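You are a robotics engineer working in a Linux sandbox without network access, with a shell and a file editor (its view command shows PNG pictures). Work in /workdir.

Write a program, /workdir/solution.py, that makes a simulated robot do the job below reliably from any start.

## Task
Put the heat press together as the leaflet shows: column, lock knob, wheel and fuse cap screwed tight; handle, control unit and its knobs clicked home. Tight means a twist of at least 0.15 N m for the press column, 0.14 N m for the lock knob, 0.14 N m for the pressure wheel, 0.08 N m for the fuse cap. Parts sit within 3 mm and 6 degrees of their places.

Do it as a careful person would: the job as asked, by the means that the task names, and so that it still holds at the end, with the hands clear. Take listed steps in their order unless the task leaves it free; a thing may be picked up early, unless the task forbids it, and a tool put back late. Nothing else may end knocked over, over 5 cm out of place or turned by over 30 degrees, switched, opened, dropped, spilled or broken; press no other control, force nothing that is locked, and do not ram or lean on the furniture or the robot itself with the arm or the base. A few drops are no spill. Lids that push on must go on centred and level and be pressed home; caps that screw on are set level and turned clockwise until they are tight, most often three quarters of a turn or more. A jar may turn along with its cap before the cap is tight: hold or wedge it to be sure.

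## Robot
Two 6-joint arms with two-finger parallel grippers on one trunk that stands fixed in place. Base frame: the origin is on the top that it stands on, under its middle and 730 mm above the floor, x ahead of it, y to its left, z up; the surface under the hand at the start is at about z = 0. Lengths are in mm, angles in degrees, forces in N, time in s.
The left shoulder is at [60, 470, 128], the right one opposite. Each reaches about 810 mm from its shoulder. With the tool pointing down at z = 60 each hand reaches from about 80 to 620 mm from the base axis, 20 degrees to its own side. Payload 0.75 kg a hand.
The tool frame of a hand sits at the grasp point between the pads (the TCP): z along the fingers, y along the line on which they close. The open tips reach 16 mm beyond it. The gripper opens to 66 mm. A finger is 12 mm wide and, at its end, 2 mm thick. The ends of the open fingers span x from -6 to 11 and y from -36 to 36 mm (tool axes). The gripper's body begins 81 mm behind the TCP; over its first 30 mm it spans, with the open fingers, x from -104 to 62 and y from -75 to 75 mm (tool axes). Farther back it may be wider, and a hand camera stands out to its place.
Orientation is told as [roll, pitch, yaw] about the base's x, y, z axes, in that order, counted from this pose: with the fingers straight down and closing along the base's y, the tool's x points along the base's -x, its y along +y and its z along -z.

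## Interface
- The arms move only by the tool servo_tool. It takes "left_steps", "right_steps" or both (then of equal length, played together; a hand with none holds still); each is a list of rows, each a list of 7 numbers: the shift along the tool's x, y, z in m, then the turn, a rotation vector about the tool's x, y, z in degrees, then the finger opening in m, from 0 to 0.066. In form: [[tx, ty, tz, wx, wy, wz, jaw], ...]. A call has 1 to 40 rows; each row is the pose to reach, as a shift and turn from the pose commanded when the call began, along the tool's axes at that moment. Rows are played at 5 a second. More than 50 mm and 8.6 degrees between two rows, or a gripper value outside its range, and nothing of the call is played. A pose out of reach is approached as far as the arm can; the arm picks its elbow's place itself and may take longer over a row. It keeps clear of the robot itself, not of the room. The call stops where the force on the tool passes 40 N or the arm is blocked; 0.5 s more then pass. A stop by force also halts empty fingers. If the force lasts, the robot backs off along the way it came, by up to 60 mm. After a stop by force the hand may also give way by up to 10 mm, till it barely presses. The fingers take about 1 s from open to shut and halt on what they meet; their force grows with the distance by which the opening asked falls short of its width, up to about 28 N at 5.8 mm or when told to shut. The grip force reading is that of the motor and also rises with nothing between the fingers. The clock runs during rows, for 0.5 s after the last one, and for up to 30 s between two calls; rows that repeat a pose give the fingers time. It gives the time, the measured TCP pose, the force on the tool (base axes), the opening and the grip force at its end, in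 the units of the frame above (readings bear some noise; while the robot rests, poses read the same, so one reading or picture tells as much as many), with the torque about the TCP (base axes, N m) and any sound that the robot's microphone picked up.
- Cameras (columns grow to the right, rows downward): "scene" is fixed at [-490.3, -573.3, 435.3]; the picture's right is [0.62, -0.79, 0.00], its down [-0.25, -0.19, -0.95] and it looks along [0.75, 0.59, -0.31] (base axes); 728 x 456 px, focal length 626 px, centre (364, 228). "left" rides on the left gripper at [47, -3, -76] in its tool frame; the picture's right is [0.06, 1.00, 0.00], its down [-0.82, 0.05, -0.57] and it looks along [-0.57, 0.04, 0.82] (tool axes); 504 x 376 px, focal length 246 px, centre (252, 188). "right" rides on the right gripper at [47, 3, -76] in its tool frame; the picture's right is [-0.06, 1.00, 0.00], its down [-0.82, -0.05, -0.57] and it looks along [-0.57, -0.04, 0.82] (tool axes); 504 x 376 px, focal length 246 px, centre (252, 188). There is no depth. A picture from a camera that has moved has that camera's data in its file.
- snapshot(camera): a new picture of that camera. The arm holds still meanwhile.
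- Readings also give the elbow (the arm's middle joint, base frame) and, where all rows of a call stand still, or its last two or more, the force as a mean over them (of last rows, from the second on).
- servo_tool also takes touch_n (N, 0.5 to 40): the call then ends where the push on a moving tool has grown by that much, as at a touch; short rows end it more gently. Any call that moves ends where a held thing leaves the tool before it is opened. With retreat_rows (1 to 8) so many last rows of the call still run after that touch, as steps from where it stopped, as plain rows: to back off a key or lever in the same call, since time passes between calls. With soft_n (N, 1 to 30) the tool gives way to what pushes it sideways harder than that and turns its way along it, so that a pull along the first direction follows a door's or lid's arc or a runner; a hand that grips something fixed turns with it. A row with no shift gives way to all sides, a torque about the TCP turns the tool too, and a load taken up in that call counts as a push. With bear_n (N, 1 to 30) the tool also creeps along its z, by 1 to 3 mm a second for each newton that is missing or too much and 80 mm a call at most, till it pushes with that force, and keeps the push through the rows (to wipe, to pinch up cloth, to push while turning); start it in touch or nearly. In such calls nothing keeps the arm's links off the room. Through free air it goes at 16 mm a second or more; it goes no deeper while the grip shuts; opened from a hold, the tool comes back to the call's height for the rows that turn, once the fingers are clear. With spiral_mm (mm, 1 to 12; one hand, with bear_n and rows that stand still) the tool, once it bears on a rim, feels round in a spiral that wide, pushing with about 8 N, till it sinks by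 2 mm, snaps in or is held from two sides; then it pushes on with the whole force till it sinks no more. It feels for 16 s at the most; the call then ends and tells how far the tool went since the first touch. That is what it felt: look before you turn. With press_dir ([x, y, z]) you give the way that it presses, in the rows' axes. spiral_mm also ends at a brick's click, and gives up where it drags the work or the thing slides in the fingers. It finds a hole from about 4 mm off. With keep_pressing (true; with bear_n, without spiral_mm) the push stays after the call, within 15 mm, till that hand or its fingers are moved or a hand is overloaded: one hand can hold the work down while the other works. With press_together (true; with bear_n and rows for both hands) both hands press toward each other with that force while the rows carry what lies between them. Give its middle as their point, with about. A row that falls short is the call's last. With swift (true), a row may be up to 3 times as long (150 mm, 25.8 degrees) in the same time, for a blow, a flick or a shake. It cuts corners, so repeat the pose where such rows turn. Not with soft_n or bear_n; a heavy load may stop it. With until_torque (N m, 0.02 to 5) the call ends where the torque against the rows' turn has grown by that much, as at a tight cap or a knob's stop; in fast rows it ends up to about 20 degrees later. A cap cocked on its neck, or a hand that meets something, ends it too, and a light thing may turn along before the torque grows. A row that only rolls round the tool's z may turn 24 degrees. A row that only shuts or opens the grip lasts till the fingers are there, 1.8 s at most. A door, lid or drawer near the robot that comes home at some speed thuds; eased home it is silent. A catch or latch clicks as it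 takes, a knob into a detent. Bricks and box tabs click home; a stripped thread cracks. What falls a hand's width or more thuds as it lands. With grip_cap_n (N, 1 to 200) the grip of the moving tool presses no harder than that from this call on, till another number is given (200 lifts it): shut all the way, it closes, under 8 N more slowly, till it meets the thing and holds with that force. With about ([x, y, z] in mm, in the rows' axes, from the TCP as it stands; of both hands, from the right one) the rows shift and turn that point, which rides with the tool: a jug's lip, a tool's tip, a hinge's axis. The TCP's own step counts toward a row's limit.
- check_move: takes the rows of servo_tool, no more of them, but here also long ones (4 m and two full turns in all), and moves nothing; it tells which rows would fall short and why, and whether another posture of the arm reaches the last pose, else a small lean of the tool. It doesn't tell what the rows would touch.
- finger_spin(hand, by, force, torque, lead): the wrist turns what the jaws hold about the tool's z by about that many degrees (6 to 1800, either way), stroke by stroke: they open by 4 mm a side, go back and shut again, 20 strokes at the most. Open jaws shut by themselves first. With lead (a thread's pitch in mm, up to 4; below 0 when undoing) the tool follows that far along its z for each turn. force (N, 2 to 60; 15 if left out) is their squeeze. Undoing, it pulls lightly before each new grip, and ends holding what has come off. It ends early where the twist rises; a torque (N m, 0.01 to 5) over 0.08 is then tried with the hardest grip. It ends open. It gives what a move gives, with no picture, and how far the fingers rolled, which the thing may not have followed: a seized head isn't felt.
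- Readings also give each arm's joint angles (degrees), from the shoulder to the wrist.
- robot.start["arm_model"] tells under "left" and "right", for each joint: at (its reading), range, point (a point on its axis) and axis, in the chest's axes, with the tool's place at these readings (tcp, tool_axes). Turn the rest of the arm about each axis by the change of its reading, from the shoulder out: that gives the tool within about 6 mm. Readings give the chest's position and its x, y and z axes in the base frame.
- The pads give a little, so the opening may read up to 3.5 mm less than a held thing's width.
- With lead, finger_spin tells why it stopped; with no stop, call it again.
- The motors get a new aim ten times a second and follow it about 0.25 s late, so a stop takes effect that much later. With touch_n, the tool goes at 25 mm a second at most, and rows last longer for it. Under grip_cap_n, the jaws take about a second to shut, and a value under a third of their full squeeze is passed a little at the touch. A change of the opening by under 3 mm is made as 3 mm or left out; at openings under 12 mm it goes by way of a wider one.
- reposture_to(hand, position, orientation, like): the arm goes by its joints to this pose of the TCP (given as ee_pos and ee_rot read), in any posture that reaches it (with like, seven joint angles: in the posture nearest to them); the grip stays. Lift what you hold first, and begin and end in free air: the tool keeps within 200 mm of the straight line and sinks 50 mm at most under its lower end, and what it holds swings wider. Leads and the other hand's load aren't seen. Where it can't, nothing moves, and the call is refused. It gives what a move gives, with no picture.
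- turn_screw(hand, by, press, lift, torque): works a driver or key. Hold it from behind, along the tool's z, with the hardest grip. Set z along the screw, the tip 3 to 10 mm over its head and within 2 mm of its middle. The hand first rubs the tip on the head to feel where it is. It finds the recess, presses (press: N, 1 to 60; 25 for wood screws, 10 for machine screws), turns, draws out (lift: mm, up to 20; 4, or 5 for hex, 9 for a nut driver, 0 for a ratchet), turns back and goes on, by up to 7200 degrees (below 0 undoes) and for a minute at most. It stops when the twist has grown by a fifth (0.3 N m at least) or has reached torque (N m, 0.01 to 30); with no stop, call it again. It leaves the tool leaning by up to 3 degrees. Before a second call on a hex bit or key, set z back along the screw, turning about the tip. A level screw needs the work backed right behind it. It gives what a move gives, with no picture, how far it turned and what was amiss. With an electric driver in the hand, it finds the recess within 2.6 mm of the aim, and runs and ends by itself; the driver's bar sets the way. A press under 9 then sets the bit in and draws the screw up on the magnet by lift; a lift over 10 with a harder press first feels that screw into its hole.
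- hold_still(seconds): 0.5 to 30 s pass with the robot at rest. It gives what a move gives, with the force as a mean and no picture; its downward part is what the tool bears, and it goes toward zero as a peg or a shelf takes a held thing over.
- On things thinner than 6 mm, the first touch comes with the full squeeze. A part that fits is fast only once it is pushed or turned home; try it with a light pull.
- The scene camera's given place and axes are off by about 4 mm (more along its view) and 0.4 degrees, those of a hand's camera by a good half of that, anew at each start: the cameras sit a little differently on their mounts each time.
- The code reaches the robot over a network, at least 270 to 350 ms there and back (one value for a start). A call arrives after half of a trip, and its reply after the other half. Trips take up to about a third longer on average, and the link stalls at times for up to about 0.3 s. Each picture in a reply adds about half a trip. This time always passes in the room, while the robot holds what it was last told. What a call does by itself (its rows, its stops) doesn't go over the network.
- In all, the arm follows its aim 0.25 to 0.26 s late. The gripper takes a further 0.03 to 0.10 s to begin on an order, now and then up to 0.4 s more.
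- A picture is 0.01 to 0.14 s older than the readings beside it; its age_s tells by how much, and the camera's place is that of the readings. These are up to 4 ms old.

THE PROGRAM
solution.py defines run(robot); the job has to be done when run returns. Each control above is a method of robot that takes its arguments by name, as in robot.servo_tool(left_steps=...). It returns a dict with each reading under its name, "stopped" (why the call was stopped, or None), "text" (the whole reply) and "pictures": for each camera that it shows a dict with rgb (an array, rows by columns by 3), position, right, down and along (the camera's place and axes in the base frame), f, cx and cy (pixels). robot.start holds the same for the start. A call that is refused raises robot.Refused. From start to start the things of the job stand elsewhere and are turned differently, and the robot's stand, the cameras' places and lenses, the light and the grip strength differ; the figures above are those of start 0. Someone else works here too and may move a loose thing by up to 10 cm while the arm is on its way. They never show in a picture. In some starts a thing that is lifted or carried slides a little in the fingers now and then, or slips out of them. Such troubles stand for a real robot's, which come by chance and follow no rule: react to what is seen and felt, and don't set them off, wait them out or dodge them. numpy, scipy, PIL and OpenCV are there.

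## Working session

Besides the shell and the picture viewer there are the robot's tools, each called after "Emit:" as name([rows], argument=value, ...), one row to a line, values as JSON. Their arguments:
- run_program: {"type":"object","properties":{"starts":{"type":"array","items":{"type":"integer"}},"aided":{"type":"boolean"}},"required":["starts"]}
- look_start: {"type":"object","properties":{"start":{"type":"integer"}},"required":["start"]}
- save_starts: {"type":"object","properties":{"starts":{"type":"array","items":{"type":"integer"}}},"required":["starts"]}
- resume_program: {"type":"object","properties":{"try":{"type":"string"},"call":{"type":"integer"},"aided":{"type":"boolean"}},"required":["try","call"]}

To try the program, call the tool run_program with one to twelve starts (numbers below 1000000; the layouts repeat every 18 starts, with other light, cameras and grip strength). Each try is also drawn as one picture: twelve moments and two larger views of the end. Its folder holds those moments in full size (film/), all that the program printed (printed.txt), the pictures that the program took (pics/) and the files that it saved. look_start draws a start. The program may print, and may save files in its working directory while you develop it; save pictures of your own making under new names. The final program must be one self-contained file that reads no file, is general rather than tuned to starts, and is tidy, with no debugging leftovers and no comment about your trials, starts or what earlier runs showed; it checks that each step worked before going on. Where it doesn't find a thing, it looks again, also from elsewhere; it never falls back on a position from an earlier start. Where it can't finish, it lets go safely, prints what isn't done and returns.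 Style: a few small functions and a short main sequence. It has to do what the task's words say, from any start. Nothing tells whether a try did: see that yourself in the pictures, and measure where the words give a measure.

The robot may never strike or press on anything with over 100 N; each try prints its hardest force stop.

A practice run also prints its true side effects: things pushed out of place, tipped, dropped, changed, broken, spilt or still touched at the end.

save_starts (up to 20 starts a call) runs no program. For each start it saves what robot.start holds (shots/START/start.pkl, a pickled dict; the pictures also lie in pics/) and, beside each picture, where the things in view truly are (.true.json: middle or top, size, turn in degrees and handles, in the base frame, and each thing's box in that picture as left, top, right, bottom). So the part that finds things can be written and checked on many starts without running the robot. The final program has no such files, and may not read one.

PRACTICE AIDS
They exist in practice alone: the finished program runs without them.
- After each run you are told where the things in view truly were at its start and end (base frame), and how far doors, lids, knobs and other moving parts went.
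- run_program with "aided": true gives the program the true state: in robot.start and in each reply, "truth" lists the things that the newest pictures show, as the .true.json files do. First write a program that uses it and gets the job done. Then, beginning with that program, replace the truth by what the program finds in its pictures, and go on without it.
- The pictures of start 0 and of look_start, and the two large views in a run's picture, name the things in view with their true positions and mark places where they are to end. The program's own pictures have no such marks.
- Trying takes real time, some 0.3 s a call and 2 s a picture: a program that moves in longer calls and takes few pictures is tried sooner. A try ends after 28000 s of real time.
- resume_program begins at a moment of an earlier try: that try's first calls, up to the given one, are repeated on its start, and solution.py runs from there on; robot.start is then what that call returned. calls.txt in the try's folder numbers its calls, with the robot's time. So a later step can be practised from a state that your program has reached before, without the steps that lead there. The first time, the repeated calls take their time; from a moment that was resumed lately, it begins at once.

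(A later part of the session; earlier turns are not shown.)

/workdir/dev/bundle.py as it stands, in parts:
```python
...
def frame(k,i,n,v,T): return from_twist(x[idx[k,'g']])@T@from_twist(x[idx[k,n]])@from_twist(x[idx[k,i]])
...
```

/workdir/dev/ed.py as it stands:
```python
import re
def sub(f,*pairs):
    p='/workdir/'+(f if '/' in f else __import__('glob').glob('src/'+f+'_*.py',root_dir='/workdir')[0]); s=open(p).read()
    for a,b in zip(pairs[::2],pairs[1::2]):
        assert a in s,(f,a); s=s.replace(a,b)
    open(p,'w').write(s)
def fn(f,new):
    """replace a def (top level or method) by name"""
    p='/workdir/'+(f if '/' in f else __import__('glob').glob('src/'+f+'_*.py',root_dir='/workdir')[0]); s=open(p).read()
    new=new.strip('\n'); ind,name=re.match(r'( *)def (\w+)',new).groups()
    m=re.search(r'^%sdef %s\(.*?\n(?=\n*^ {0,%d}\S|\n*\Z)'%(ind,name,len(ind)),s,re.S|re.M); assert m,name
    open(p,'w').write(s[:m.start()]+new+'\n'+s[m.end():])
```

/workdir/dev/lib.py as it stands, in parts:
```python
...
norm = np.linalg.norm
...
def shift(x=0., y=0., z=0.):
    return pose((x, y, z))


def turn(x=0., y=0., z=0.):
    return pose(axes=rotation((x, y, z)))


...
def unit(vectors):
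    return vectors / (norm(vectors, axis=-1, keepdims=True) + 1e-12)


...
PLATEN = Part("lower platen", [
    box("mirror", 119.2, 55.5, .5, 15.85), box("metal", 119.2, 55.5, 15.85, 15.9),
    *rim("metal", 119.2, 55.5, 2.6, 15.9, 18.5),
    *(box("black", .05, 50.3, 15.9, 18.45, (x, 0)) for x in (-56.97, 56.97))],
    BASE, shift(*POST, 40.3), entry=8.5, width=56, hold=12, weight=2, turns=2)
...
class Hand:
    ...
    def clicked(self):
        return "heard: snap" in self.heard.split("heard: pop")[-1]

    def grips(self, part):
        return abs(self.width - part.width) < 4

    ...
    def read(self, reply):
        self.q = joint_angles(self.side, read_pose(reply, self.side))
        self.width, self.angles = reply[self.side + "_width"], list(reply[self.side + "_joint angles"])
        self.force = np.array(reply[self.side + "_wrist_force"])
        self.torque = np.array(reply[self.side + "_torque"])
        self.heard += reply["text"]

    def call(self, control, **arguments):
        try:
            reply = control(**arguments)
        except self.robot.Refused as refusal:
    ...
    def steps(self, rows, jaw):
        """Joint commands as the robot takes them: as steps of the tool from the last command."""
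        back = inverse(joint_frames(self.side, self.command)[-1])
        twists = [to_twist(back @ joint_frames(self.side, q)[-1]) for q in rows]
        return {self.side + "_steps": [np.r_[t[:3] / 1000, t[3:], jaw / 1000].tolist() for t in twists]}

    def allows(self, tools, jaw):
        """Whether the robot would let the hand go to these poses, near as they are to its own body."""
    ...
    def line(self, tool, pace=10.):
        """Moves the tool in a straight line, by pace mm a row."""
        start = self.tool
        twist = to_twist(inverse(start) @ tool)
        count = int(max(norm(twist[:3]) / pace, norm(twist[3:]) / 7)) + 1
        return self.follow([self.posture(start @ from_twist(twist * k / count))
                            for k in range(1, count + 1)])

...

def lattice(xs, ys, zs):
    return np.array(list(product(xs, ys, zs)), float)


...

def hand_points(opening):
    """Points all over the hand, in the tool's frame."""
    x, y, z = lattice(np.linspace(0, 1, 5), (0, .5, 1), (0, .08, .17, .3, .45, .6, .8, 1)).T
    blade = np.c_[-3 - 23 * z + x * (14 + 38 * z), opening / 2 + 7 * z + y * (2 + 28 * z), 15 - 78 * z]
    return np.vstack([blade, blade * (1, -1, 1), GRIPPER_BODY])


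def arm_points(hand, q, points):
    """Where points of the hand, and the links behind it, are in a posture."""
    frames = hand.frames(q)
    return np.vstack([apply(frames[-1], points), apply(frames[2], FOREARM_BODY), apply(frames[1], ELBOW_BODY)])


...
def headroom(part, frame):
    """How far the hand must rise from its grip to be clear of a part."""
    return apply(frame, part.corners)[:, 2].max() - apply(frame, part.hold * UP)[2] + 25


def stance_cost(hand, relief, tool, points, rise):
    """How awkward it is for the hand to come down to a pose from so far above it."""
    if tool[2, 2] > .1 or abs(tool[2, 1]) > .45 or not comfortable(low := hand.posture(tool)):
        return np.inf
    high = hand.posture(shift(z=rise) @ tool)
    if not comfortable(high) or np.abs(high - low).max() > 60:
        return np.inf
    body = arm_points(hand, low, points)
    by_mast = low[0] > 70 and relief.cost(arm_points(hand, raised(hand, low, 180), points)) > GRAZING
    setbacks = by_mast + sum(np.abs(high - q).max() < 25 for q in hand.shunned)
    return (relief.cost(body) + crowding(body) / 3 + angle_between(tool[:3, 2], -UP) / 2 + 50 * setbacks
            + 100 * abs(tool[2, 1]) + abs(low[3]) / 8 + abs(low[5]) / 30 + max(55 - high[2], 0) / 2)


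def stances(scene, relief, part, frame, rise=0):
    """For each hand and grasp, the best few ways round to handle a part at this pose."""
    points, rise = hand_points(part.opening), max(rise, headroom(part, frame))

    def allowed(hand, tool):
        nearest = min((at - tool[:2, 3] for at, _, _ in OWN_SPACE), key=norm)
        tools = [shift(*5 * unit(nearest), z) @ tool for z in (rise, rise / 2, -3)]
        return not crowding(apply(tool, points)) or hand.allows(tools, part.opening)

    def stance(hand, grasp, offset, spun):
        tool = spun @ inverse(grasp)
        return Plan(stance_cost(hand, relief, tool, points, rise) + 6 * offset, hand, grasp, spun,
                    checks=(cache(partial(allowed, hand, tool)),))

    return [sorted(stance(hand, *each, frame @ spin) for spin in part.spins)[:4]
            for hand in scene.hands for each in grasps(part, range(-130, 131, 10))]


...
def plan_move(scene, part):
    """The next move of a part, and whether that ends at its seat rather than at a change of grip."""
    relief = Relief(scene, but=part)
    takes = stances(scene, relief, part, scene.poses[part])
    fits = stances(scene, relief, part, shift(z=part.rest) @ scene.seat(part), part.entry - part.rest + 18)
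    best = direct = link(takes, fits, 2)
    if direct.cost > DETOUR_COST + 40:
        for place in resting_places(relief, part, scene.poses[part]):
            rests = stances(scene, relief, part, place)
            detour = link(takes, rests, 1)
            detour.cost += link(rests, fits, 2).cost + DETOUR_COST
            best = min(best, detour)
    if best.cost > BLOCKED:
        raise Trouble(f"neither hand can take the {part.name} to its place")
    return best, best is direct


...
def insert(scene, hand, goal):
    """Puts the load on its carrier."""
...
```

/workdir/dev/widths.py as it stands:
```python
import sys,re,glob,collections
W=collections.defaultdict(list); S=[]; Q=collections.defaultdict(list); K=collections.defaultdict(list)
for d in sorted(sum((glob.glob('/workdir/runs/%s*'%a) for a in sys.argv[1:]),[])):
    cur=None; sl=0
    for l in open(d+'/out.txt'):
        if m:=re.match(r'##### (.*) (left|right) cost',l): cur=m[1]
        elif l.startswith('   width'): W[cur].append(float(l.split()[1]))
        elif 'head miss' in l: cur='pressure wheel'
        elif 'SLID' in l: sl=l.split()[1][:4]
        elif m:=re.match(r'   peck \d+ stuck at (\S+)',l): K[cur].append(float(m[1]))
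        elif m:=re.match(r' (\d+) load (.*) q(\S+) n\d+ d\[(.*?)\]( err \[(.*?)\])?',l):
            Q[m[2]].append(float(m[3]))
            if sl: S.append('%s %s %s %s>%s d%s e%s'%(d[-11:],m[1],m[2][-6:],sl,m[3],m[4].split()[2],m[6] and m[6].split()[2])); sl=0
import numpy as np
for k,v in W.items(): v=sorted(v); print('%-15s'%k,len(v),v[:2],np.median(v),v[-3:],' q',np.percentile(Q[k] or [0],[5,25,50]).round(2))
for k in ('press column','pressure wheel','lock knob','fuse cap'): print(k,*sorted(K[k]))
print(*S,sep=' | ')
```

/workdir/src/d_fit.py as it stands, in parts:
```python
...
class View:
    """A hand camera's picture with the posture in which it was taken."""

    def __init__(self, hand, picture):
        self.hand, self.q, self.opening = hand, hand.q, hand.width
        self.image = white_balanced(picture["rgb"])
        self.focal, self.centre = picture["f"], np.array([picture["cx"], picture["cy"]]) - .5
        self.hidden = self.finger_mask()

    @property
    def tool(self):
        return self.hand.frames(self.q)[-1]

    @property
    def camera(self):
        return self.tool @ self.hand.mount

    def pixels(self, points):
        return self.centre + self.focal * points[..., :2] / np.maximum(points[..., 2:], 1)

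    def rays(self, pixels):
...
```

```bash
cd /workdir && cat dev/e12.py dev/hooks.py dev/mk.sh ed.py dev/sum.sh; cat dev/off.py
```

```text
RESUME=None
def guarded(f,*a):
    try: f(*a); return True
    except Exception:
        import traceback; P(traceback.format_exc()[-900:])
def run(robot):
    robot,scene=begin(robot,RESUME); t0=_time.time()
    if not RESUME:
        if not guarded(find_all,scene): return
        for h in scene.hands: P(h.errors)
        checkpoint(scene,'found')
    bad=False
    for part in LEAFLET_ORDER:
        if part in scene.fitted or bad and PARTS.index(part)<PARTS.index(UNIT): continue
        if not guarded(persist,scene,install,part):
            P('!!!!! GAVE UP',part.name)
            if PARTS.index(part)>=PARTS.index(UNIT) or not guarded(persist,scene,back_off): break
            bad=True; continue
        if part in (LOCK,CAP) and LOCK in scene.fitted and not guarded(persist,scene,square_head): P('!!!!! GAVE UP squaring')
        checkpoint(scene,part.name+' real %d cpu %d'%(_time.time()-t0,_time.process_time()))
    else: P('ALL DONE')
    guarded(persist,scene,back_off); import resource; P("RSS",resource.getrusage(0).ru_maxrss//1024)
# ======== dev hooks (not part of the final program)
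import pickle as _pk, time as _time, os as _os
np.set_printoptions(suppress=True,linewidth=220,precision=2)
_out=None
def P(*a):
    global _out
    if _out is None: _out=open('out.txt','w')
    print(*a,file=_out,flush=True)
_scene=[]
class Rec:
    def __init__(s,r): s._r=r; s.start=r.start; s.Refused=r.Refused; s.n=0; s.log=[('start',{},r.start)]; s.truth={t['name']:t for t in r.start.get('truth') or []}
    def __getattr__(s,k):
        f=getattr(s._r,k)
        def g(**kw):
            s.n+=1
            if k=='snapshot' and _scene: _os.makedirs('ck',exist_ok=True); save((_scene[0],s.truth,s.n-1),'ck/%d.pkl'%(s.n-1))
            try: d=f(**kw)
            except s.Refused as e: P('   REFUSED',s.n,k,str(e)[:300]); raise
            s.truth.update({t['name']:t for t in d.get('truth') or []})
            x=[l for l in d['text'].split('\n') if not l.startswith(('right_','left_','chest','left joints','right joints','truth','time_s','taken','stops so far'))]
            if x and k!='check_move': P('   [%d %s t=%s]'%(s.n,k,d.get('time_s')),' / '.join(x)[:400])
            return d
        return g
    def __reduce__(s): return (dict,())
    def dump(s): _pk.dump(s.log,open('rec.pkl','wb'))
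def tpose(robot,name):
    t=robot.truth[name]; return shift(t['centre'][0],t['centre'][1],t['foot_top_z'][0])@turn(z=t['yaw'])
def tstr(robot,name):
    t=robot.truth.get(name); return t and '%s %s yaw %s tilt %s z %s'%(name,t['centre'],t['yaw'],t['tilt'],t['foot_top_z'])
def overlay(view,items,s=2,crop=(0,0,504,260),others=(),text=''):
    im=view.image*(1-.5*(cv2.morphologyEx(view.hidden,cv2.MORPH_GRADIENT,np.ones((2,2)))[...,None]*np.array([-4,1,1])))
    im=cv2.resize(np.clip(im,0,255).astype(np.uint8),None,fx=s,fy=s,interpolation=cv2.INTER_CUBIC); C=inverse(view.camera)
    for i,(shape,T) in enumerate(items):
        o=visible_outline(view,shape,C@T,[(a,C@b) for a,b in list(others)+items[:i]+items[i+1:]])
        if len(o.points)<2: continue
        g,sc=nearest_edges(view,o,1.5)
        for uv,a,b in zip(o.pixels,g,sc): cv2.circle(im,tuple(np.round(((uv+.5)*s-.5)*8).astype(int).tolist()),6,(0,255,0) if b>.25 and abs(a)<1 else (255,0,255),-1,cv2.LINE_AA,3)
    im=im[int(crop[1]*s):int(crop[3]*s),int(crop[0]*s):int(crop[2]*s)].copy()
    if text: cv2.rectangle(im,(0,0),(7*len(text),13),(0,0,0),-1); cv2.putText(im,text,(1,10),0,.38,(255,255,0))
    return im
def sheet(ims,cols=2,out='view/m.png'):
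    ims=list(ims)
    while len(ims)%cols: ims.append(ims[0]*0)
    cv2.imwrite(out,np.vstack([np.hstack(ims[i:i+cols]) for i in range(0,len(ims),cols)])[...,::-1])
def _vget(s): d=dict(s.__dict__); d['image']=np.clip(d['image']*.85+.5,0,255).astype(np.uint8); return d
def _vset(s,d): s.__dict__.update(d); s.image=d['image'].astype(np.float32)/np.float32(.85)
View.__getstate__=_vget; View.__setstate__=_vset
class _Pk(_pk.Pickler):
    def persistent_id(s,o): return o.__name__ if isinstance(o,type) and globals().get(o.__name__) is o and o.__module__==View.__module__ else None
class _Un(_pk.Unpickler):
    def persistent_load(s,n): return globals()[n]
def save(o,f): _Pk(open(f,'wb')).dump(o)
def load(f): return _Un(open(f,'rb')).load()

_T={'base':'heat press base'}; _shots=[]; _robot=[None]
def truepose(part):
    t=_robot[0].truth.get(_T.get(part.name,part.name))
    if t is None: return None
    if t['tilt']>60: return pose(t['centre'])@turn(y=90)@pose(-part.top/2)
    return shift(t['centre'][0],t['centre'][1],sum(t['foot_top_z'])/2-t['size'][2]/2)@turn(z=t['yaw']+(90 if part in(ARM,UNIT) else 0))
def pstr(T): return '(%.1f %.1f %.1f) yaw %.1f tilt %.1f'%(*T[:3,3],heading(T[:3,0]),angle_between(T[:3,2],UP))
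def seen(scene,view,part,guess,result,what='see'):
    r=_robot[0]; t=r.truth.get(_T.get(part.name,part.name)); T=scene.poses.get(part,result.pose)
    tr=' err %s tilt %s/%.1f'%(np.round(apply(T,(0,0,t['size'][2]/2))-t['centre'],1),t['tilt'],angle_between(T[:3,2],UP)) if t else ''
    P(' %d %s %s q%.2f n%d d%s%s'%(r.n,what,part.name,result.quality,result.count,np.round(to_twist(inverse(guess)@result.pose),1),tr))
    _os.makedirs('o',exist_ok=True)
    cv2.imwrite('o/%04d_%s_%s.jpg'%(r.n,what,part.name.split()[-1]),overlay(view,[(scene.shape(part),result.pose)],1.5,(0,0,504,300),text='%d %s %s %.2f'%(r.n,what,part.name,result.quality))[...,::-1])
def _pid(s,o):
    if isinstance(o,Part): return 'part:'+o.name+'2'*(o is TRAYS[1])
    return o.__name__ if isinstance(o,type) and globals().get(o.__name__) is o and o.__module__==View.__module__ else None
_Pk.persistent_id=_pid
_Un.persistent_load=lambda s,n: TRAYS[1] if n=='part:tray2' else next(p for p in PARTS if p.name==n[5:]) if n.startswith('part:') else globals()[n]
def checkpoint(scene,tag):
    r=_robot[0]; P('== CHECKPOINT',tag,'call',r.n); _os.makedirs('ck',exist_ok=True); save((scene,r.truth,r.n),'ck/%d.pkl'%r.n)
def begin(robot,resume=None):
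    robot=_robot[0]=Rec(robot)
    if not resume: _scene[:]=[Scene(robot)]; return robot,_scene[0]
    scene,robot.truth,robot.n=load('/workdir/runs/%s/ck/%d.pkl'%resume)
    for h in scene.hands: h.robot=robot; h.__dict__.setdefault('trim',np.zeros(6))
    _scene.append(scene); return robot,scene

def played(h,rows):
    with open('plays.txt','a') as f: print(_robot[0].n,SIGN[h.side],PARTS.index(h.load) if h.load else 0,*np.round(np.r_[rows[max(len(rows)-5,0)],rows[-1],h.q,h.force,h.torque],3),file=f)
_ms=[]
def settling(miss,k,tol):
    if k==0: _ms.clear()
    _ms.append('%.1f'%norm(miss))
    if norm(miss)<tol and k>0 or k==7: P('   settle',*_ms)
_tw=[]
def twisting(h,end):
    _tw.append('%.2f/%.1f'%(-h.torque@h.tool[:3,2],abs(h.command[5]-h.q[5])))
    if end: P('   %d twist'%_robot[0].n,*_tw,'w',h.width); _tw.clear()
def tmiss(part):
    a,b=truepose(part),truepose(part.carrier)
    return '' if a is None or b is None else 'TRUE miss %s'%(a-b@part.seat)[:3,3].round(1)
_jd=[]
def judged(part,score=None,frame=None,quality=None):
    if score is not None: return _jd.append((quality*score,score,quality,frame))
    P(' %d locate %s:'%(_robot[0].n,part.name),' | '.join('%.2f s%.2f q%.2f (%.0f %.0f) %s%.0f'%(m,s,q,*apply(T,part.top/2)[:2],'U' if T[2,2]>.5 else 'L',heading(T[:3,0] if T[2,2]>.5 else T[:3,2])) for m,s,q,T in sorted(_jd,key=lambda j:-j[0])[:3])); _jd.clear()
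def surveyed(views): save((views[:12],views[12:],_robot[0].truth),'survey.pkl')
#!/bin/bash
# usage: dev/mk.sh [dev files...]  -> solution.py = src/* + hooks + files ; always refreshes dev/lib.py (src + hooks)
cd /workdir; cat src/*.py dev/hooks.py > dev/lib.py; cat dev/lib.py "$@" > solution.py; python3 -m py_compile solution.py
#!/bin/bash
cd /workdir; date
for d in runs/$1*; do echo "--- $d: $(grep -c CHECKPOINT $d/out.txt) ck, $(grep CHECKPOINT $d/out.txt | tail -1 | cut -c15-)"; grep -E "^(!!|ALL|[A-Za-z<].*(Error|Trouble))|stopped|REFUSED|travel risk|heard: [^s]" $d/out.txt | sed 's/(the readings are.*//; s/the force on the tool passed its limit/force/' | cut -c1-130 | head -${2:-8}; done
import sys; sys.path.insert(0,'/workdir/dev')
import lib,json,glob,re,os
from lib import *
lib.P=print; lib.seen=lambda *a:None; lib.judged=lambda *a:None
def ck(run,name):
    for l in open('/workdir/runs/%s/out.txt'%run):
        if l.startswith('== CHECKPOINT '+name): n=int(l.split()[-1]); return load('/workdir/runs/%s/ck/%d.pkl'%(run,n))[0],n
    return None,None
def snaps(run): return [int(l.split()[0]) for l in open('/workdir/runs/%s/calls.txt'%run) if 'snapshot' in l]
def view_at(run,scene,call,width=66):
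    f=sorted(glob.glob('/workdir/runs/%s/pics/*.json'%run),key=lambda f:int(f.split('/')[-1].split('_')[0]))[snaps(run).index(call)+3]; pic=json.load(open(f)); pic['rgb']=cv2.imread(f[:-4]+'png')[...,::-1]
    h=scene.hands['right' in f.split('/')[-1]]; h.width=width
    v=View(h,pic)
    if run<'037' and OLDQ: v.q=joint_angles(h.side,picture_pose(pic)@inverse(h.given_mount))
    return v
OLDQ=[1]
def calls(run,what): return sorted({int(l.split()[0]) for l in open('/workdir/runs/%s/out.txt'%run) if re.match(r' \d+ '+what,l)})
def runs(*p): return sorted(os.path.basename(d) for a in p for d in glob.glob('/workdir/runs/%s*'%a))
Hand.allows=lambda s,tools,jaw: (ORACLE.append(1),max(crowding(apply(t,hand_points(jaw))) for t in tools)<26)[1]
ORACLE=[]cat: ed.py: No such file or directory
```

```bash
cd /workdir && ls && ls dev /tmp/*.py 2>/dev/null | tr '\n' ' ' && find / -name "ed.py" -not -path "*/site-packages/*" 2>/dev/null | head
```

```text
__pycache__
dev
pics
runs
shots
solution.py
src
src_bak_ctx6
src_bak_ctx7
src_bak_ctx8
src_bak_ctx9
src_old_ctx3
start0
view
/tmp/a.py /tmp/b.py /tmp/hold.py /tmp/m.py /tmp/m2.py /tmp/nf.py /tmp/p1.py /tmp/p17.py /tmp/p2.py /tmp/p3.py /tmp/p4.py /tmp/pl.py /tmp/self.py /tmp/self2.py /tmp/self3.py /tmp/t1.py /tmp/t2.py /tmp/v.py /tmp/w.py  dev: G.pkl aid.py an.py an2.py an3.py at.sh basefit.py bench_load.py bench_see.py bundle.py closing.py det.py det0.py dimfit.py e1.py e10.py e11.py e12.py e13.py e14.py e2.py e3.py e4.py e5.py e6.py e7.py e8.py e9.py ed.py ex.py fingerfit.py hooks.py kin.py lib.py lib_old.py misses.py mk.sh models.py mont.py moved.py off.py pecks.py plantab.py plays.py plot.py pnp.pkl pnp.py pushes.py rect.py seg.sh show.py sum.sh truth.py vis.py widths.py zoom.py /workdir/dev/ed.py
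```

```bash
cd /workdir && cp -r src src_bak_ctx10 && cat dev/ed.py dev/bench_load.py dev/zoom.py dev/plantab.py; cat /tmp/b.py
```

```text
import re
def sub(f,*pairs):
    p='/workdir/'+(f if '/' in f else __import__('glob').glob('src/'+f+'_*.py',root_dir='/workdir')[0]); s=open(p).read()
    for a,b in zip(pairs[::2],pairs[1::2]):
        assert a in s,(f,a); s=s.replace(a,b)
    open(p,'w').write(s)
def fn(f,new):
    """replace a def (top level or method) by name"""
    p='/workdir/'+(f if '/' in f else __import__('glob').glob('src/'+f+'_*.py',root_dir='/workdir')[0]); s=open(p).read()
    new=new.strip('\n'); ind,name=re.match(r'( *)def (\w+)',new).groups()
    m=re.search(r'^%sdef %s\(.*?\n(?=\n*^ {0,%d}\S|\n*\Z)'%(ind,name,len(ind)),s,re.S|re.M); assert m,name
    open(p,'w').write(s[:m.start()]+new+'\n'+s[m.end():])
# in-hand replay: for each pick, first two load views; error at the second
import sys; sys.path.insert(0,'/workdir/dev')
from zoom import *
from bench_see import terr
def picks(part,*pre):
    out=[]
    for run,c,sc,v,tr,k in load_cases(part,*pre):
        if k==1: first=(sc,v,v.hand.grasp.copy())
        elif (e:=terr(tr,part,v.tool@first[2])) is not None and norm(e-terr(tr,BASE,sc.poses[BASE]))<15: out.append((run,c,*first,sc,v,tr))
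    return out
def bench(part,cases,tag='',show=False,offset=0):
    R=[]; log=[]; lib.P=lambda *a:log.append(a); Q=[]; lib.seen=lambda sc,v,p,g,r,w=0:Q.append(r.quality)
    for run,c,s1,v1,g,s2,v2,tr in cases:
        log.clear(); b=terr(tr,BASE,s2.poses[BASE]); e0=terr(tr,part,v2.tool@g)-b
        v1.hand.grasp=g; sight_load(s1,v1.hand,v1); v2.hand.grasp=inverse(v2.tool)@shift(z=offset)@v2.tool@v1.hand.grasp; sight_load(s2,v2.hand,v2)
        T=v2.tool@v2.hand.grasp; e=terr(tr,part,T)-b; x=unit(v2.tool[:2,0])
        R.append((*Q[-2:],e0[:2]@x,e0[2],e[:2]@x,e[:2]@(x[1],-x[0]),e[2],abs(angle_between(T[:3,2],UP)-tr[part.name]['tilt']),len(log)))
        if show: print('   ',run,c,'lean %.0f'%angle_between(g[:3,2],-UP),np.array(R[-1]))
    a=np.array(R); f=lambda k:'%5.1f/%.1f/%.1f'%(np.median(a[:,k]),*np.percentile(np.abs(a[:,k]),[70,100]))
    print('%-14s'%(tag or part.name),len(a),'q',np.percentile(a[:,:2],[15,50]),'prior x',f(2),'z',f(3),'| x',f(4),'y',f(5),'z',f(6),'tilt',f(7),'slid',int(a[:,8].sum()),flush=True)
Hand.grips=lambda s,p:True
if __name__=='__main__':
    for part in LEAFLET_ORDER:
        if part is not PAD and re.search(sys.argv[1],part.name):
            cs=picks(part,*sys.argv[2:]); bench(part,cs); bench(part,cs,'  slid 4',offset=4)
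# loads(part, runs) -> cases of in-hand pictures; zoom(view, shape, pose) -> tile
import sys; sys.path.insert(0,'/workdir/dev')
from off import *
def load_cases(part,*pre,first=2):
    for run in runs(*pre):
        k=0; w=part.width
        for l in open('runs/%s/out.txt'%run):
            if l.startswith('   width'): k=0; w=float(l.split()[1])
            elif re.match(r' \d+ load '+part.name+' q',l):
                k+=1
                if k<=first:
                    c=int(l.split()[0]); sc,tr,_=load('runs/%s/ck/%d.pkl'%(run,c-1)); yield run,c,sc,view_at(run,sc,c,w),tr,k
def zoom(view,shape,T,half=55,size=330,text=''):
    C=np.vstack([s.corners for s in shape]); u,v=view.pixels(apply(inverse(view.camera)@T,C)).mean(0)
    u=int(np.clip(u,half,504-half)); v=int(np.clip(v,half,376-half))
    return cv2.resize(overlay(view,[(shape,T)],size/2/half,(u-half,v-half,u+half,v+half),text=text),(size,size))
if __name__=='__main__':
    part=next(p for p in PARTS if p.name==sys.argv[1]); ims=[]
    for run,c,sc,v,tr,k in load_cases(part,*sys.argv[3:]):
        if k==2:
            h=v.hand; ims.append(zoom(v,part.shape,v.tool@h.grasp,int(sys.argv[2]),text='%s %d lean %.0f'%(run,c,angle_between(h.grasp[:3,2],-UP))))
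    sheet(ims[:8],4)
import sys; sys.path.insert(0,'/workdir/dev')
from lib import *
import lib, pickle, time
from truth import truth
import off; lib.P=lambda *a:None
class Rb: Refused=Exception
def true_scene(s):
    r=Rb(); r.start=pickle.load(open('/workdir/shots/%d/start.pkl'%s,'rb')); r,scene=begin(r); tr=r.truth=truth(s)
    for p in PARTS:
        T=truepose(p)
        if T is not None: scene.put(p,T,(3,3,.3,.2,.2,2))
    for p,n in zip(TRAYS,('platen tray','control tray')):
        if n in tr: t=tr[n]; scene.put(p,shift(*t['centre'][:2])@turn(z=t['yaw']+90),(3,3,.3,.2,.2,2))
    scene.fixtures.append((LEAFLET,shift(y=scene.poses[BASE][1,3])))
    return scene
if __name__=='__main__':
  print('  ',*['%-8s'%p.name.split()[-1] for p in LEAFLET_ORDER])
  for s in map(int,sys.argv[1:]):
    scene=true_scene(s); t0=time.time(); out=[]; st=[]
    for p in LEAFLET_ORDER:
        goal=scene.poses[p.carrier]@p.seat
        if p in scene.poses:
            try:
                pl,fin=plan_move(scene,p); lean=round(angle_between(pl.grasp[:3,2],-UP))
                out.append('%s%2d%s%-4.0f'%(pl.hand.side[0],lean,':' if fin else '>',pl.cost))
            except Trouble: out.append('  XXX   ')
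        else: out.append('   -    ')
        scene.in_stand.discard(p); scene.poses[p]=goal
        if p.twist:
            try: h,g,run=plan_strokes(scene,p); st.append('%d/%d'%(len(run)*7,round(angle_between(g[:3,2],-UP))))
            except Trouble: st.append('XXX')
    print('%2d'%s,*out,*st,'%.0fs'%(time.time()-t0),flush=True)
import sys; sys.path.insert(0,'/workdir/dev')
from off import *
import time
for run,part in (('034_start21',PLATEN),('034_start29',PLATEN),('034_start19',GRIP),('034_start23',TUBE),('034_start18',SPRING),('034_start35',LOCK)):
    S=snaps(run); L=[c for c in calls(run,'locate '+part.name) if c>60] or [ck(run,'heater head')[1]]
    c=L[-1] if run.endswith('21') else L[0]
    sc=load('runs/%s/ck/%d.pkl'%(run,c-1))[0]
    vs,_,tr=load('runs/%s/survey.pkl'%run)
    for v in vs: v.hand=sc.hands[v.hand.side=='right']
    sc.slots[TRAYS[1]]=sc.slots[TRAYS[0]]-6; locate(sc,TRAYS[1],vs)
    if part is not SPRING: locate(sc,part,[view_at(run,sc,k) for k in S[S.index(c)-1:S.index(c)+1]])
    t=time.time(); ORACLE.clear()
    try:
        pl,fin=plan_move(sc,part); r='%s cost %.0f lean %.0f x %.0f %s'%(pl.hand.side,pl.cost,angle_between(pl.grasp[:3,2],-UP),apply(inverse(pl.grasp),PAD_POINT)[0],fin or pstr(pl.goal))
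    except Trouble as e: r=str(e)
    print(run,part.name,pstr(sc.poses[part]),r,'oracle',len(ORACLE),'%.0fs'%(time.time()-t),'views',len(list(viewpoints(sc,apply(sc.poses[part],part.top/2),125+.6*norm(part.size)))))
```

```bash
cd /workdir && python3 dev/widths.py 034 035 036 2>&1 | tail -20; grep -h "twist" runs/036*/out.txt | awk '{print int($NF+0.5)}' | sort -n | uniq -c | tr '\n' ';'
```

```text
Traceback (most recent call last):
  File "/workdir/dev/widths.py", line 5, in <module>
    for l in open(d+'/out.txt'):
             ~~~~^^^^^^^^^^^^^^
FileNotFoundError: [Errno 2] No such file or directory: '/workdir/runs/035_start18/out.txt'
     13 19;     14 20;     40 23;      3 24;     30 30;     24 31;      3 43;     17 44;     15 45;
```

```bash
cd /workdir && cat > /tmp/e1.py <<'EOF'
import sys; sys.path.insert(0,'/workdir/dev')
from ed import *
sub('e','''        return "heard: snap" in self.heard.split("heard: pop")[-1]''',
'''        return self.heard.count("snap") > self.heard.count("pop")''',
'''        return abs(self.width - part.width) < 4''','''        return -4 < self.width - part.width < 1.5''',
'''        self.torque = np.array(reply[self.side + "_torque"])
        self.heard += reply["text"]
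''','''        self.torque = np.array(reply[self.side + "_torque"])
        self.listen(reply)

    def listen(self, reply):
        self.heard += "".join(line for line in reply["text"].splitlines() if line.startswith("heard:"))
''',
'''        self.heard += reply["text"]
        return View''','''        self.listen(reply)
        return View''',
'''for q in rows]
        return {self.side''','''for q in rows]
        for before, twist in zip(twists, twists[1:]):       # a turn counts on beyond half a circle
            twist[3:] -= 360 * unit(twist[3:]) * (norm(twist[3:] - before[3:]) > 180)
        return {self.side''')
sub('g','''def hand_points(opening):
    """Points all over the hand, in the tool's frame."""
    x, y, z = lattice(np.linspace(0, 1, 5), (0, .5, 1), (0, .08, .17, .3, .45, .6, .8, 1)).T
''','''def hand_points(*openings):
    """Points all over the hand, in the tool's frame, with the fingers at each of the openings."""
    x, y, z, opening = lattice(np.linspace(0, 1, 5), (0, .5, 1), (0, .08, .17, .3, .45, .6, .8, 1), openings).T
''','''def lattice(xs, ys, zs):
    return np.array(list(product(xs, ys, zs)), float)''','''def lattice(*axes):
    return np.array(list(product(*axes)), float)''',
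'''    body = arm_points(hand, low, points)
''','''    body = np.vstack([arm_points(hand, low, points), arm_points(hand, high, points[:0])])
''',
'''def stances(scene, relief, part, frame, rise=0):''','''def stances(scene, relief, part, frame, rise=0, cants=(0,)):''',
'''    points, rise = hand_points(part.opening), max(rise, headroom(part, frame))
''','''    points, rise = hand_points(part.opening, part.width + 4), max(rise, headroom(part, frame))
    spins = [spin @ shift(z=part.hold) @ turn(x=cant) @ shift(z=-part.hold) for spin in part.spins for cant in cants]
''','''frame @ spin) for spin in part.spins)[:4]''','''frame @ spin) for spin in spins)[:4]''',
'''    takes = stances(scene, relief, part, scene.poses[part])
''','''    takes = stances(scene, relief, part, scene.poses[part], cants=(0, -7, 7) if part is PLATEN else (0,))
''')
EOF
python3 /tmp/e1.py; grep -h "heard" runs/036_start3*/out.txt | sort | awk '{$1="";$3="";print}' | sort | uniq -c | cut -c1-200; grep -rn "hand.heard\|self.heard" src
```

```text
      1  servo_tool  heard: pop
      1  servo_tool  heard: pop, snap
     14  servo_tool  heard: snap
src/j_main.py:11:        hand.heard = ""
src/h_work.py:145:    hand.jaw, hand.heard, from_seat = 0, "", inverse(scene.seat(part)) @ tool
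src/h_work.py:178:    hand.jaw, hand.heard, twists = part.opening, "", [0.]
src/h_work.py:200:                if "heard: pop" in hand.heard and not hand.clicked:
src/e_hand.py:27:        self.errors, self.heard, self.shunned = np.zeros(18), "", []
src/e_hand.py:47:        return self.heard.count("snap") > self.heard.count("pop")
src/e_hand.py:77:        self.heard += "".join(line for line in reply["text"].splitlines() if line.startswith("heard:"))
```

```bash
cd /workdir && cat > /tmp/e2.py <<'EOF'
import sys; sys.path.insert(0,'/workdir/dev')
from ed import *
sub('e','''    @property
    def clicked(self):
        return self.heard.count("snap") > self.heard.count("pop")
''','''    @property
    def clicked(self):
        return self.clicks > 0
''','''        self.heard += "".join(line for line in reply["text"].splitlines() if line.startswith("heard:"))
''','''        sounds = reply["text"].partition("heard:")[2].partition("\\n")[0]
        self.clicks += sounds.count("snap") - sounds.count("pop")
''','''self.errors, self.heard, self.shunned = np.zeros(18), "", []''','''self.errors, self.clicks, self.shunned = np.zeros(18), 0, []''')
sub('j','hand.heard = ""','hand.clicks = 0')
sub('h','hand.jaw, hand.heard, from_seat = 0, "",','hand.jaw, hand.clicks, from_seat = 0, 0,',
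'hand.jaw, hand.heard, twists = part.opening, "",','hand.jaw, hand.clicks, twists = part.opening, 0,',
'if "heard: pop" in hand.heard and not hand.clicked:','if hand.clicks < 0:')
sub('dev/hooks.py',"h.__dict__.setdefault('trim',np.zeros(6))","h.__dict__.setdefault('clicks',0)")
EOF
python3 /tmp/e2.py; python3 dev/widths.py 034 036 2>&1 | tail -20; cat dev/pushes.py | head -30
```

```text
spacer tube     15 [33.0, 33.1] 33.7 [33.8, 33.9, 34.0]  q [0.04 0.54 0.73]
lower platen    21 [55.6, 55.7] 55.9 [55.9, 55.9, 55.9]  q [0.58 0.74 0.84]
silicone pad    11 [47.5, 47.5] 47.6 [47.7, 47.8, 47.8]  q [0. 0. 0.]
heater head     11 [11.5, 11.5] 11.6 [11.6, 11.6, 11.7]  q [0.65 0.78 0.83]
control unit    25 [55.4, 55.4] 55.4 [55.6, 55.7, 55.7]  q [0.79 0.85 0.87]
fuse            16 [4.7, 4.7] 4.9 [4.9, 4.9, 5.0]  q [0.   0.58 0.67]
time knob       16 [19.5, 20.0] 20.55 [20.9, 20.9, 21.0]  q [0.33 0.77 0.88]
heat knob       16 [19.9, 19.9] 20.2 [20.8, 24.3, 24.8]  q [0.04 0.11 0.78]
fuse cap        27 [18.6, 18.9] 19.4 [19.7, 19.8, 19.9]  q [0.44 0.56 0.66]
coil spring     10 [22.8, 22.9] 23.1 [23.2, 23.2, 23.2]  q [0.49 0.6  0.7 ]
press arm       10 [39.4, 39.5] 39.75 [39.8, 39.8, 40.0]  q [0.85 0.9  0.93]
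pressure wheel  24 [43.4, 43.5] 44.2 [44.6, 44.6, 44.9]  q [0.03 0.76 0.88]
lock knob       13 [30.0, 30.2] 30.9 [31.2, 34.7, 35.1]  q [0.12 0.23 0.31]
handle rod      9 [8.4, 8.5] 8.6 [8.7, 8.8, 8.8]  q [0.69 0.79 0.86]
handle grip     10 [23.0, 23.1] 23.4 [23.5, 23.6, 25.0]  q [0.44 0.51 0.57]
press column -8.3 -2.6 -1.4 -1.3 -1.3 -1.3 -1.0 -1.0 -0.9 -0.8 -0.7 -0.7 -0.4 -0.3 1.2 1.8 2.4
pressure wheel -4.8 -4.0 -4.0 -2.0 -0.8 -0.4 -0.0 0.3 0.5 1.2 5.0 5.1 6.4 9.9
lock knob -2.6 -2.0 -1.3 -1.3 -1.2 -0.7 -0.6 -0.3 0.4 1.3 2.2 5.4 5.9 6.0 6.0 6.1 6.1 6.1 6.2 6.2 6.3 6.9 6.9 7.5 7.6 7.8 7.9
fuse cap -2.1 -0.7 -0.6 -0.5 -0.2 -0.2 0.2 0.2 0.3 0.3 0.5 2.3 4.0 4.1 4.1 4.2 4.2 4.3 4.3 4.3 4.4 4.4 4.4 4.4 4.4 4.4 4.4 4.5 4.5 4.5 4.5 4.5 4.5 4.5 4.5 4.5 4.5 4.5 4.5 4.6 4.6 4.6 4.6 4.6 4.6 4.6 4.6 4.6 4.6 4.6 4.7 4.7 4.7 4.7 4.7 4.7 4.8 7.4 7.4 7.4 7.4 7.7 7.8 7.8 8.0 8.0 8.0 8.0 8.0 8.0 8.0 8.0 8.1 8.2 8.3 8.6 8.6 8.6 8.6 8.7 8.8 8.9 9.5 9.7 9.8 9.9 10.0 10.0 10.0 10.0 10.0 10.0 10.0 10.1 10.2 10.4 11.0 11.8 11.9 11.9 12.0 12.0 12.0 12.0 12.0 12.0 12.0 12.0 12.2 12.4 12.5 12.6 12.8 12.9 14.0 14.0 14.0 14.0 16.0 16.0 16.0 16.0 18.0 18.0 18.0 18.0 20.0 20.0 20.0 20.0 21.3 21.5 21.5 21.6 21.9 22.0 22.0 24.0
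034_start18 208 platen 0.76>0.97 d-3.3 e-2.9 | 034_start18 376 l unit 0.19>0.92 d-4. e0.3 | 034_start19 214 platen 0.77>0.98 d-3.2 e-2.7 | 034_start23 240 r tube 0.24>0.56 d-17.8 e-19.5 | 034_start23 531 l unit 0.0>0.92 d-3.4 e-0.6 | 034_start23 751 l unit 0.14>0.85 d-5.2 e-0.3 | 034_start23 977 l unit 0.11>0.88 d-6. e0.7 | 034_start25 358 platen 0.14>0.93 d0.4 e2.2 | 034_start25 408 platen 0.57>0.96 d0.1 e1. | 034_start25 422 platen 0.71>0.93 d0. e0.9 | 034_start25 540 platen 0.73>0.92 d0.4 e0.1 | 034_start25 565 platen 0.33>0.60 d-2.4 e-2.6 | 034_start25 710 platen 0.30>0.89 d-0. e0.2 | 034_start25 726 platen 0.62>0.87 d0.1 e-0.4 | 034_start25 741 platen 0.28>0.75 d0.1 e-0.2 | 034_start25 756 platen 0.37>0.72 d-0.2 e-0.9 | 034_start25 762 platen 0.64>0.80 d-1.4 e-1.7 | 034_start25 803 platen 0.71>0.86 d0.4 e1.1 | 034_start25 823 platen 0.69>0.90 d0.5 e1.4 | 034_start25 866 platen 0.28>0.77 d-0.1 e0.4 | 034_start25 938 platen 0.46>0.93 d-2.4 e0.4 | 034_start26 212 platen 0.75>0.94 d-2. e-2.3 | 034_start26 214 platen 0.60>0.75 d-2. e-4.4 | 034_start26 517 k knob 0.17>0.58 d-2.9 e-1. | 034_start29 1292 se cap 0.13>0.55 d-2.7 e75.1 | 034_start35 1039 l unit 0.10>0.87 d-6.7 e-0.8 | 034_start35 1444 se cap 0.25>0.81 d-2.3 e-0.1 | 036_start36 456  wheel 0.61>0.93 d-2.3 e-2.6 | 036_start36 1169 e knob 0.2>0.54 d-5.2 e-5.7 | 036_start37 268 platen 0.49>0.68 d-2.2 e-0.9 | 036_start37 358 r head 0.55>0.81 d-0.4 e0. | 036_start39 544 se cap 0.13>0.54 d-2.4 eNone | 036_start40 973 l unit 0.17>0.95 d-6.1 e0.2 | 036_start44 63 column 0.47>0.64 d-29.4 e-31.5 | 036_start47 181 r tube 0.41>0.57 d-5.4 e-6.8 | 036_start47 325 platen 0.49>0.68 d0. e1.1 | 036_start47 341 platen 0.40>0.53 d-1.7 e-0.5 | 036_start47 522 platen 0.24>0.84 d0.4 e0.4
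import sys,re,glob
# dev/pushes.py 'part regex' RUNS : compact push log per attempt
for d in sorted(sum((glob.glob('/workdir/runs/%s*'%a) for a in sys.argv[2:]),[])):
    on=False;o='';k=0
    for l in open(d+'/out.txt'):
        if l.startswith('#####'):
            on=bool(re.match('##### (%s) (left|right)'%sys.argv[1],l)) and l.split()[-1]=='True'
            if on: o+=' #%s/%s'%(l.split()[1],l.split()[-2])
        elif not on: continue
        elif l.startswith('   push'):
            v=[float(x) for x in re.findall(r'-?\d+\.?\d*',l)]; o+=(' |' if v[0]==4 else '')+' %.1f'%-v[6]+('(%.0f)'%(v[4]**2+v[5]**2)**.5 if v[4]**2+v[5]**2>2 else '')
        elif l.startswith('   press '): o+=' PRESS'+l.split()[-1]
        elif l.startswith('   home'): o+=' =%s %.0f'%('Y' if 'True' in l else 'N',float(l.split()[-1]))
        elif 'peck' in l: o+=' p'+l.split()[4]
        elif 'snap' in l and 'heard' in l: o+=' SNAP'
        elif 'stopped' in l: o+=' STOP'
    print(d.split('/')[-1].replace('_start',':'),o[:420])
```

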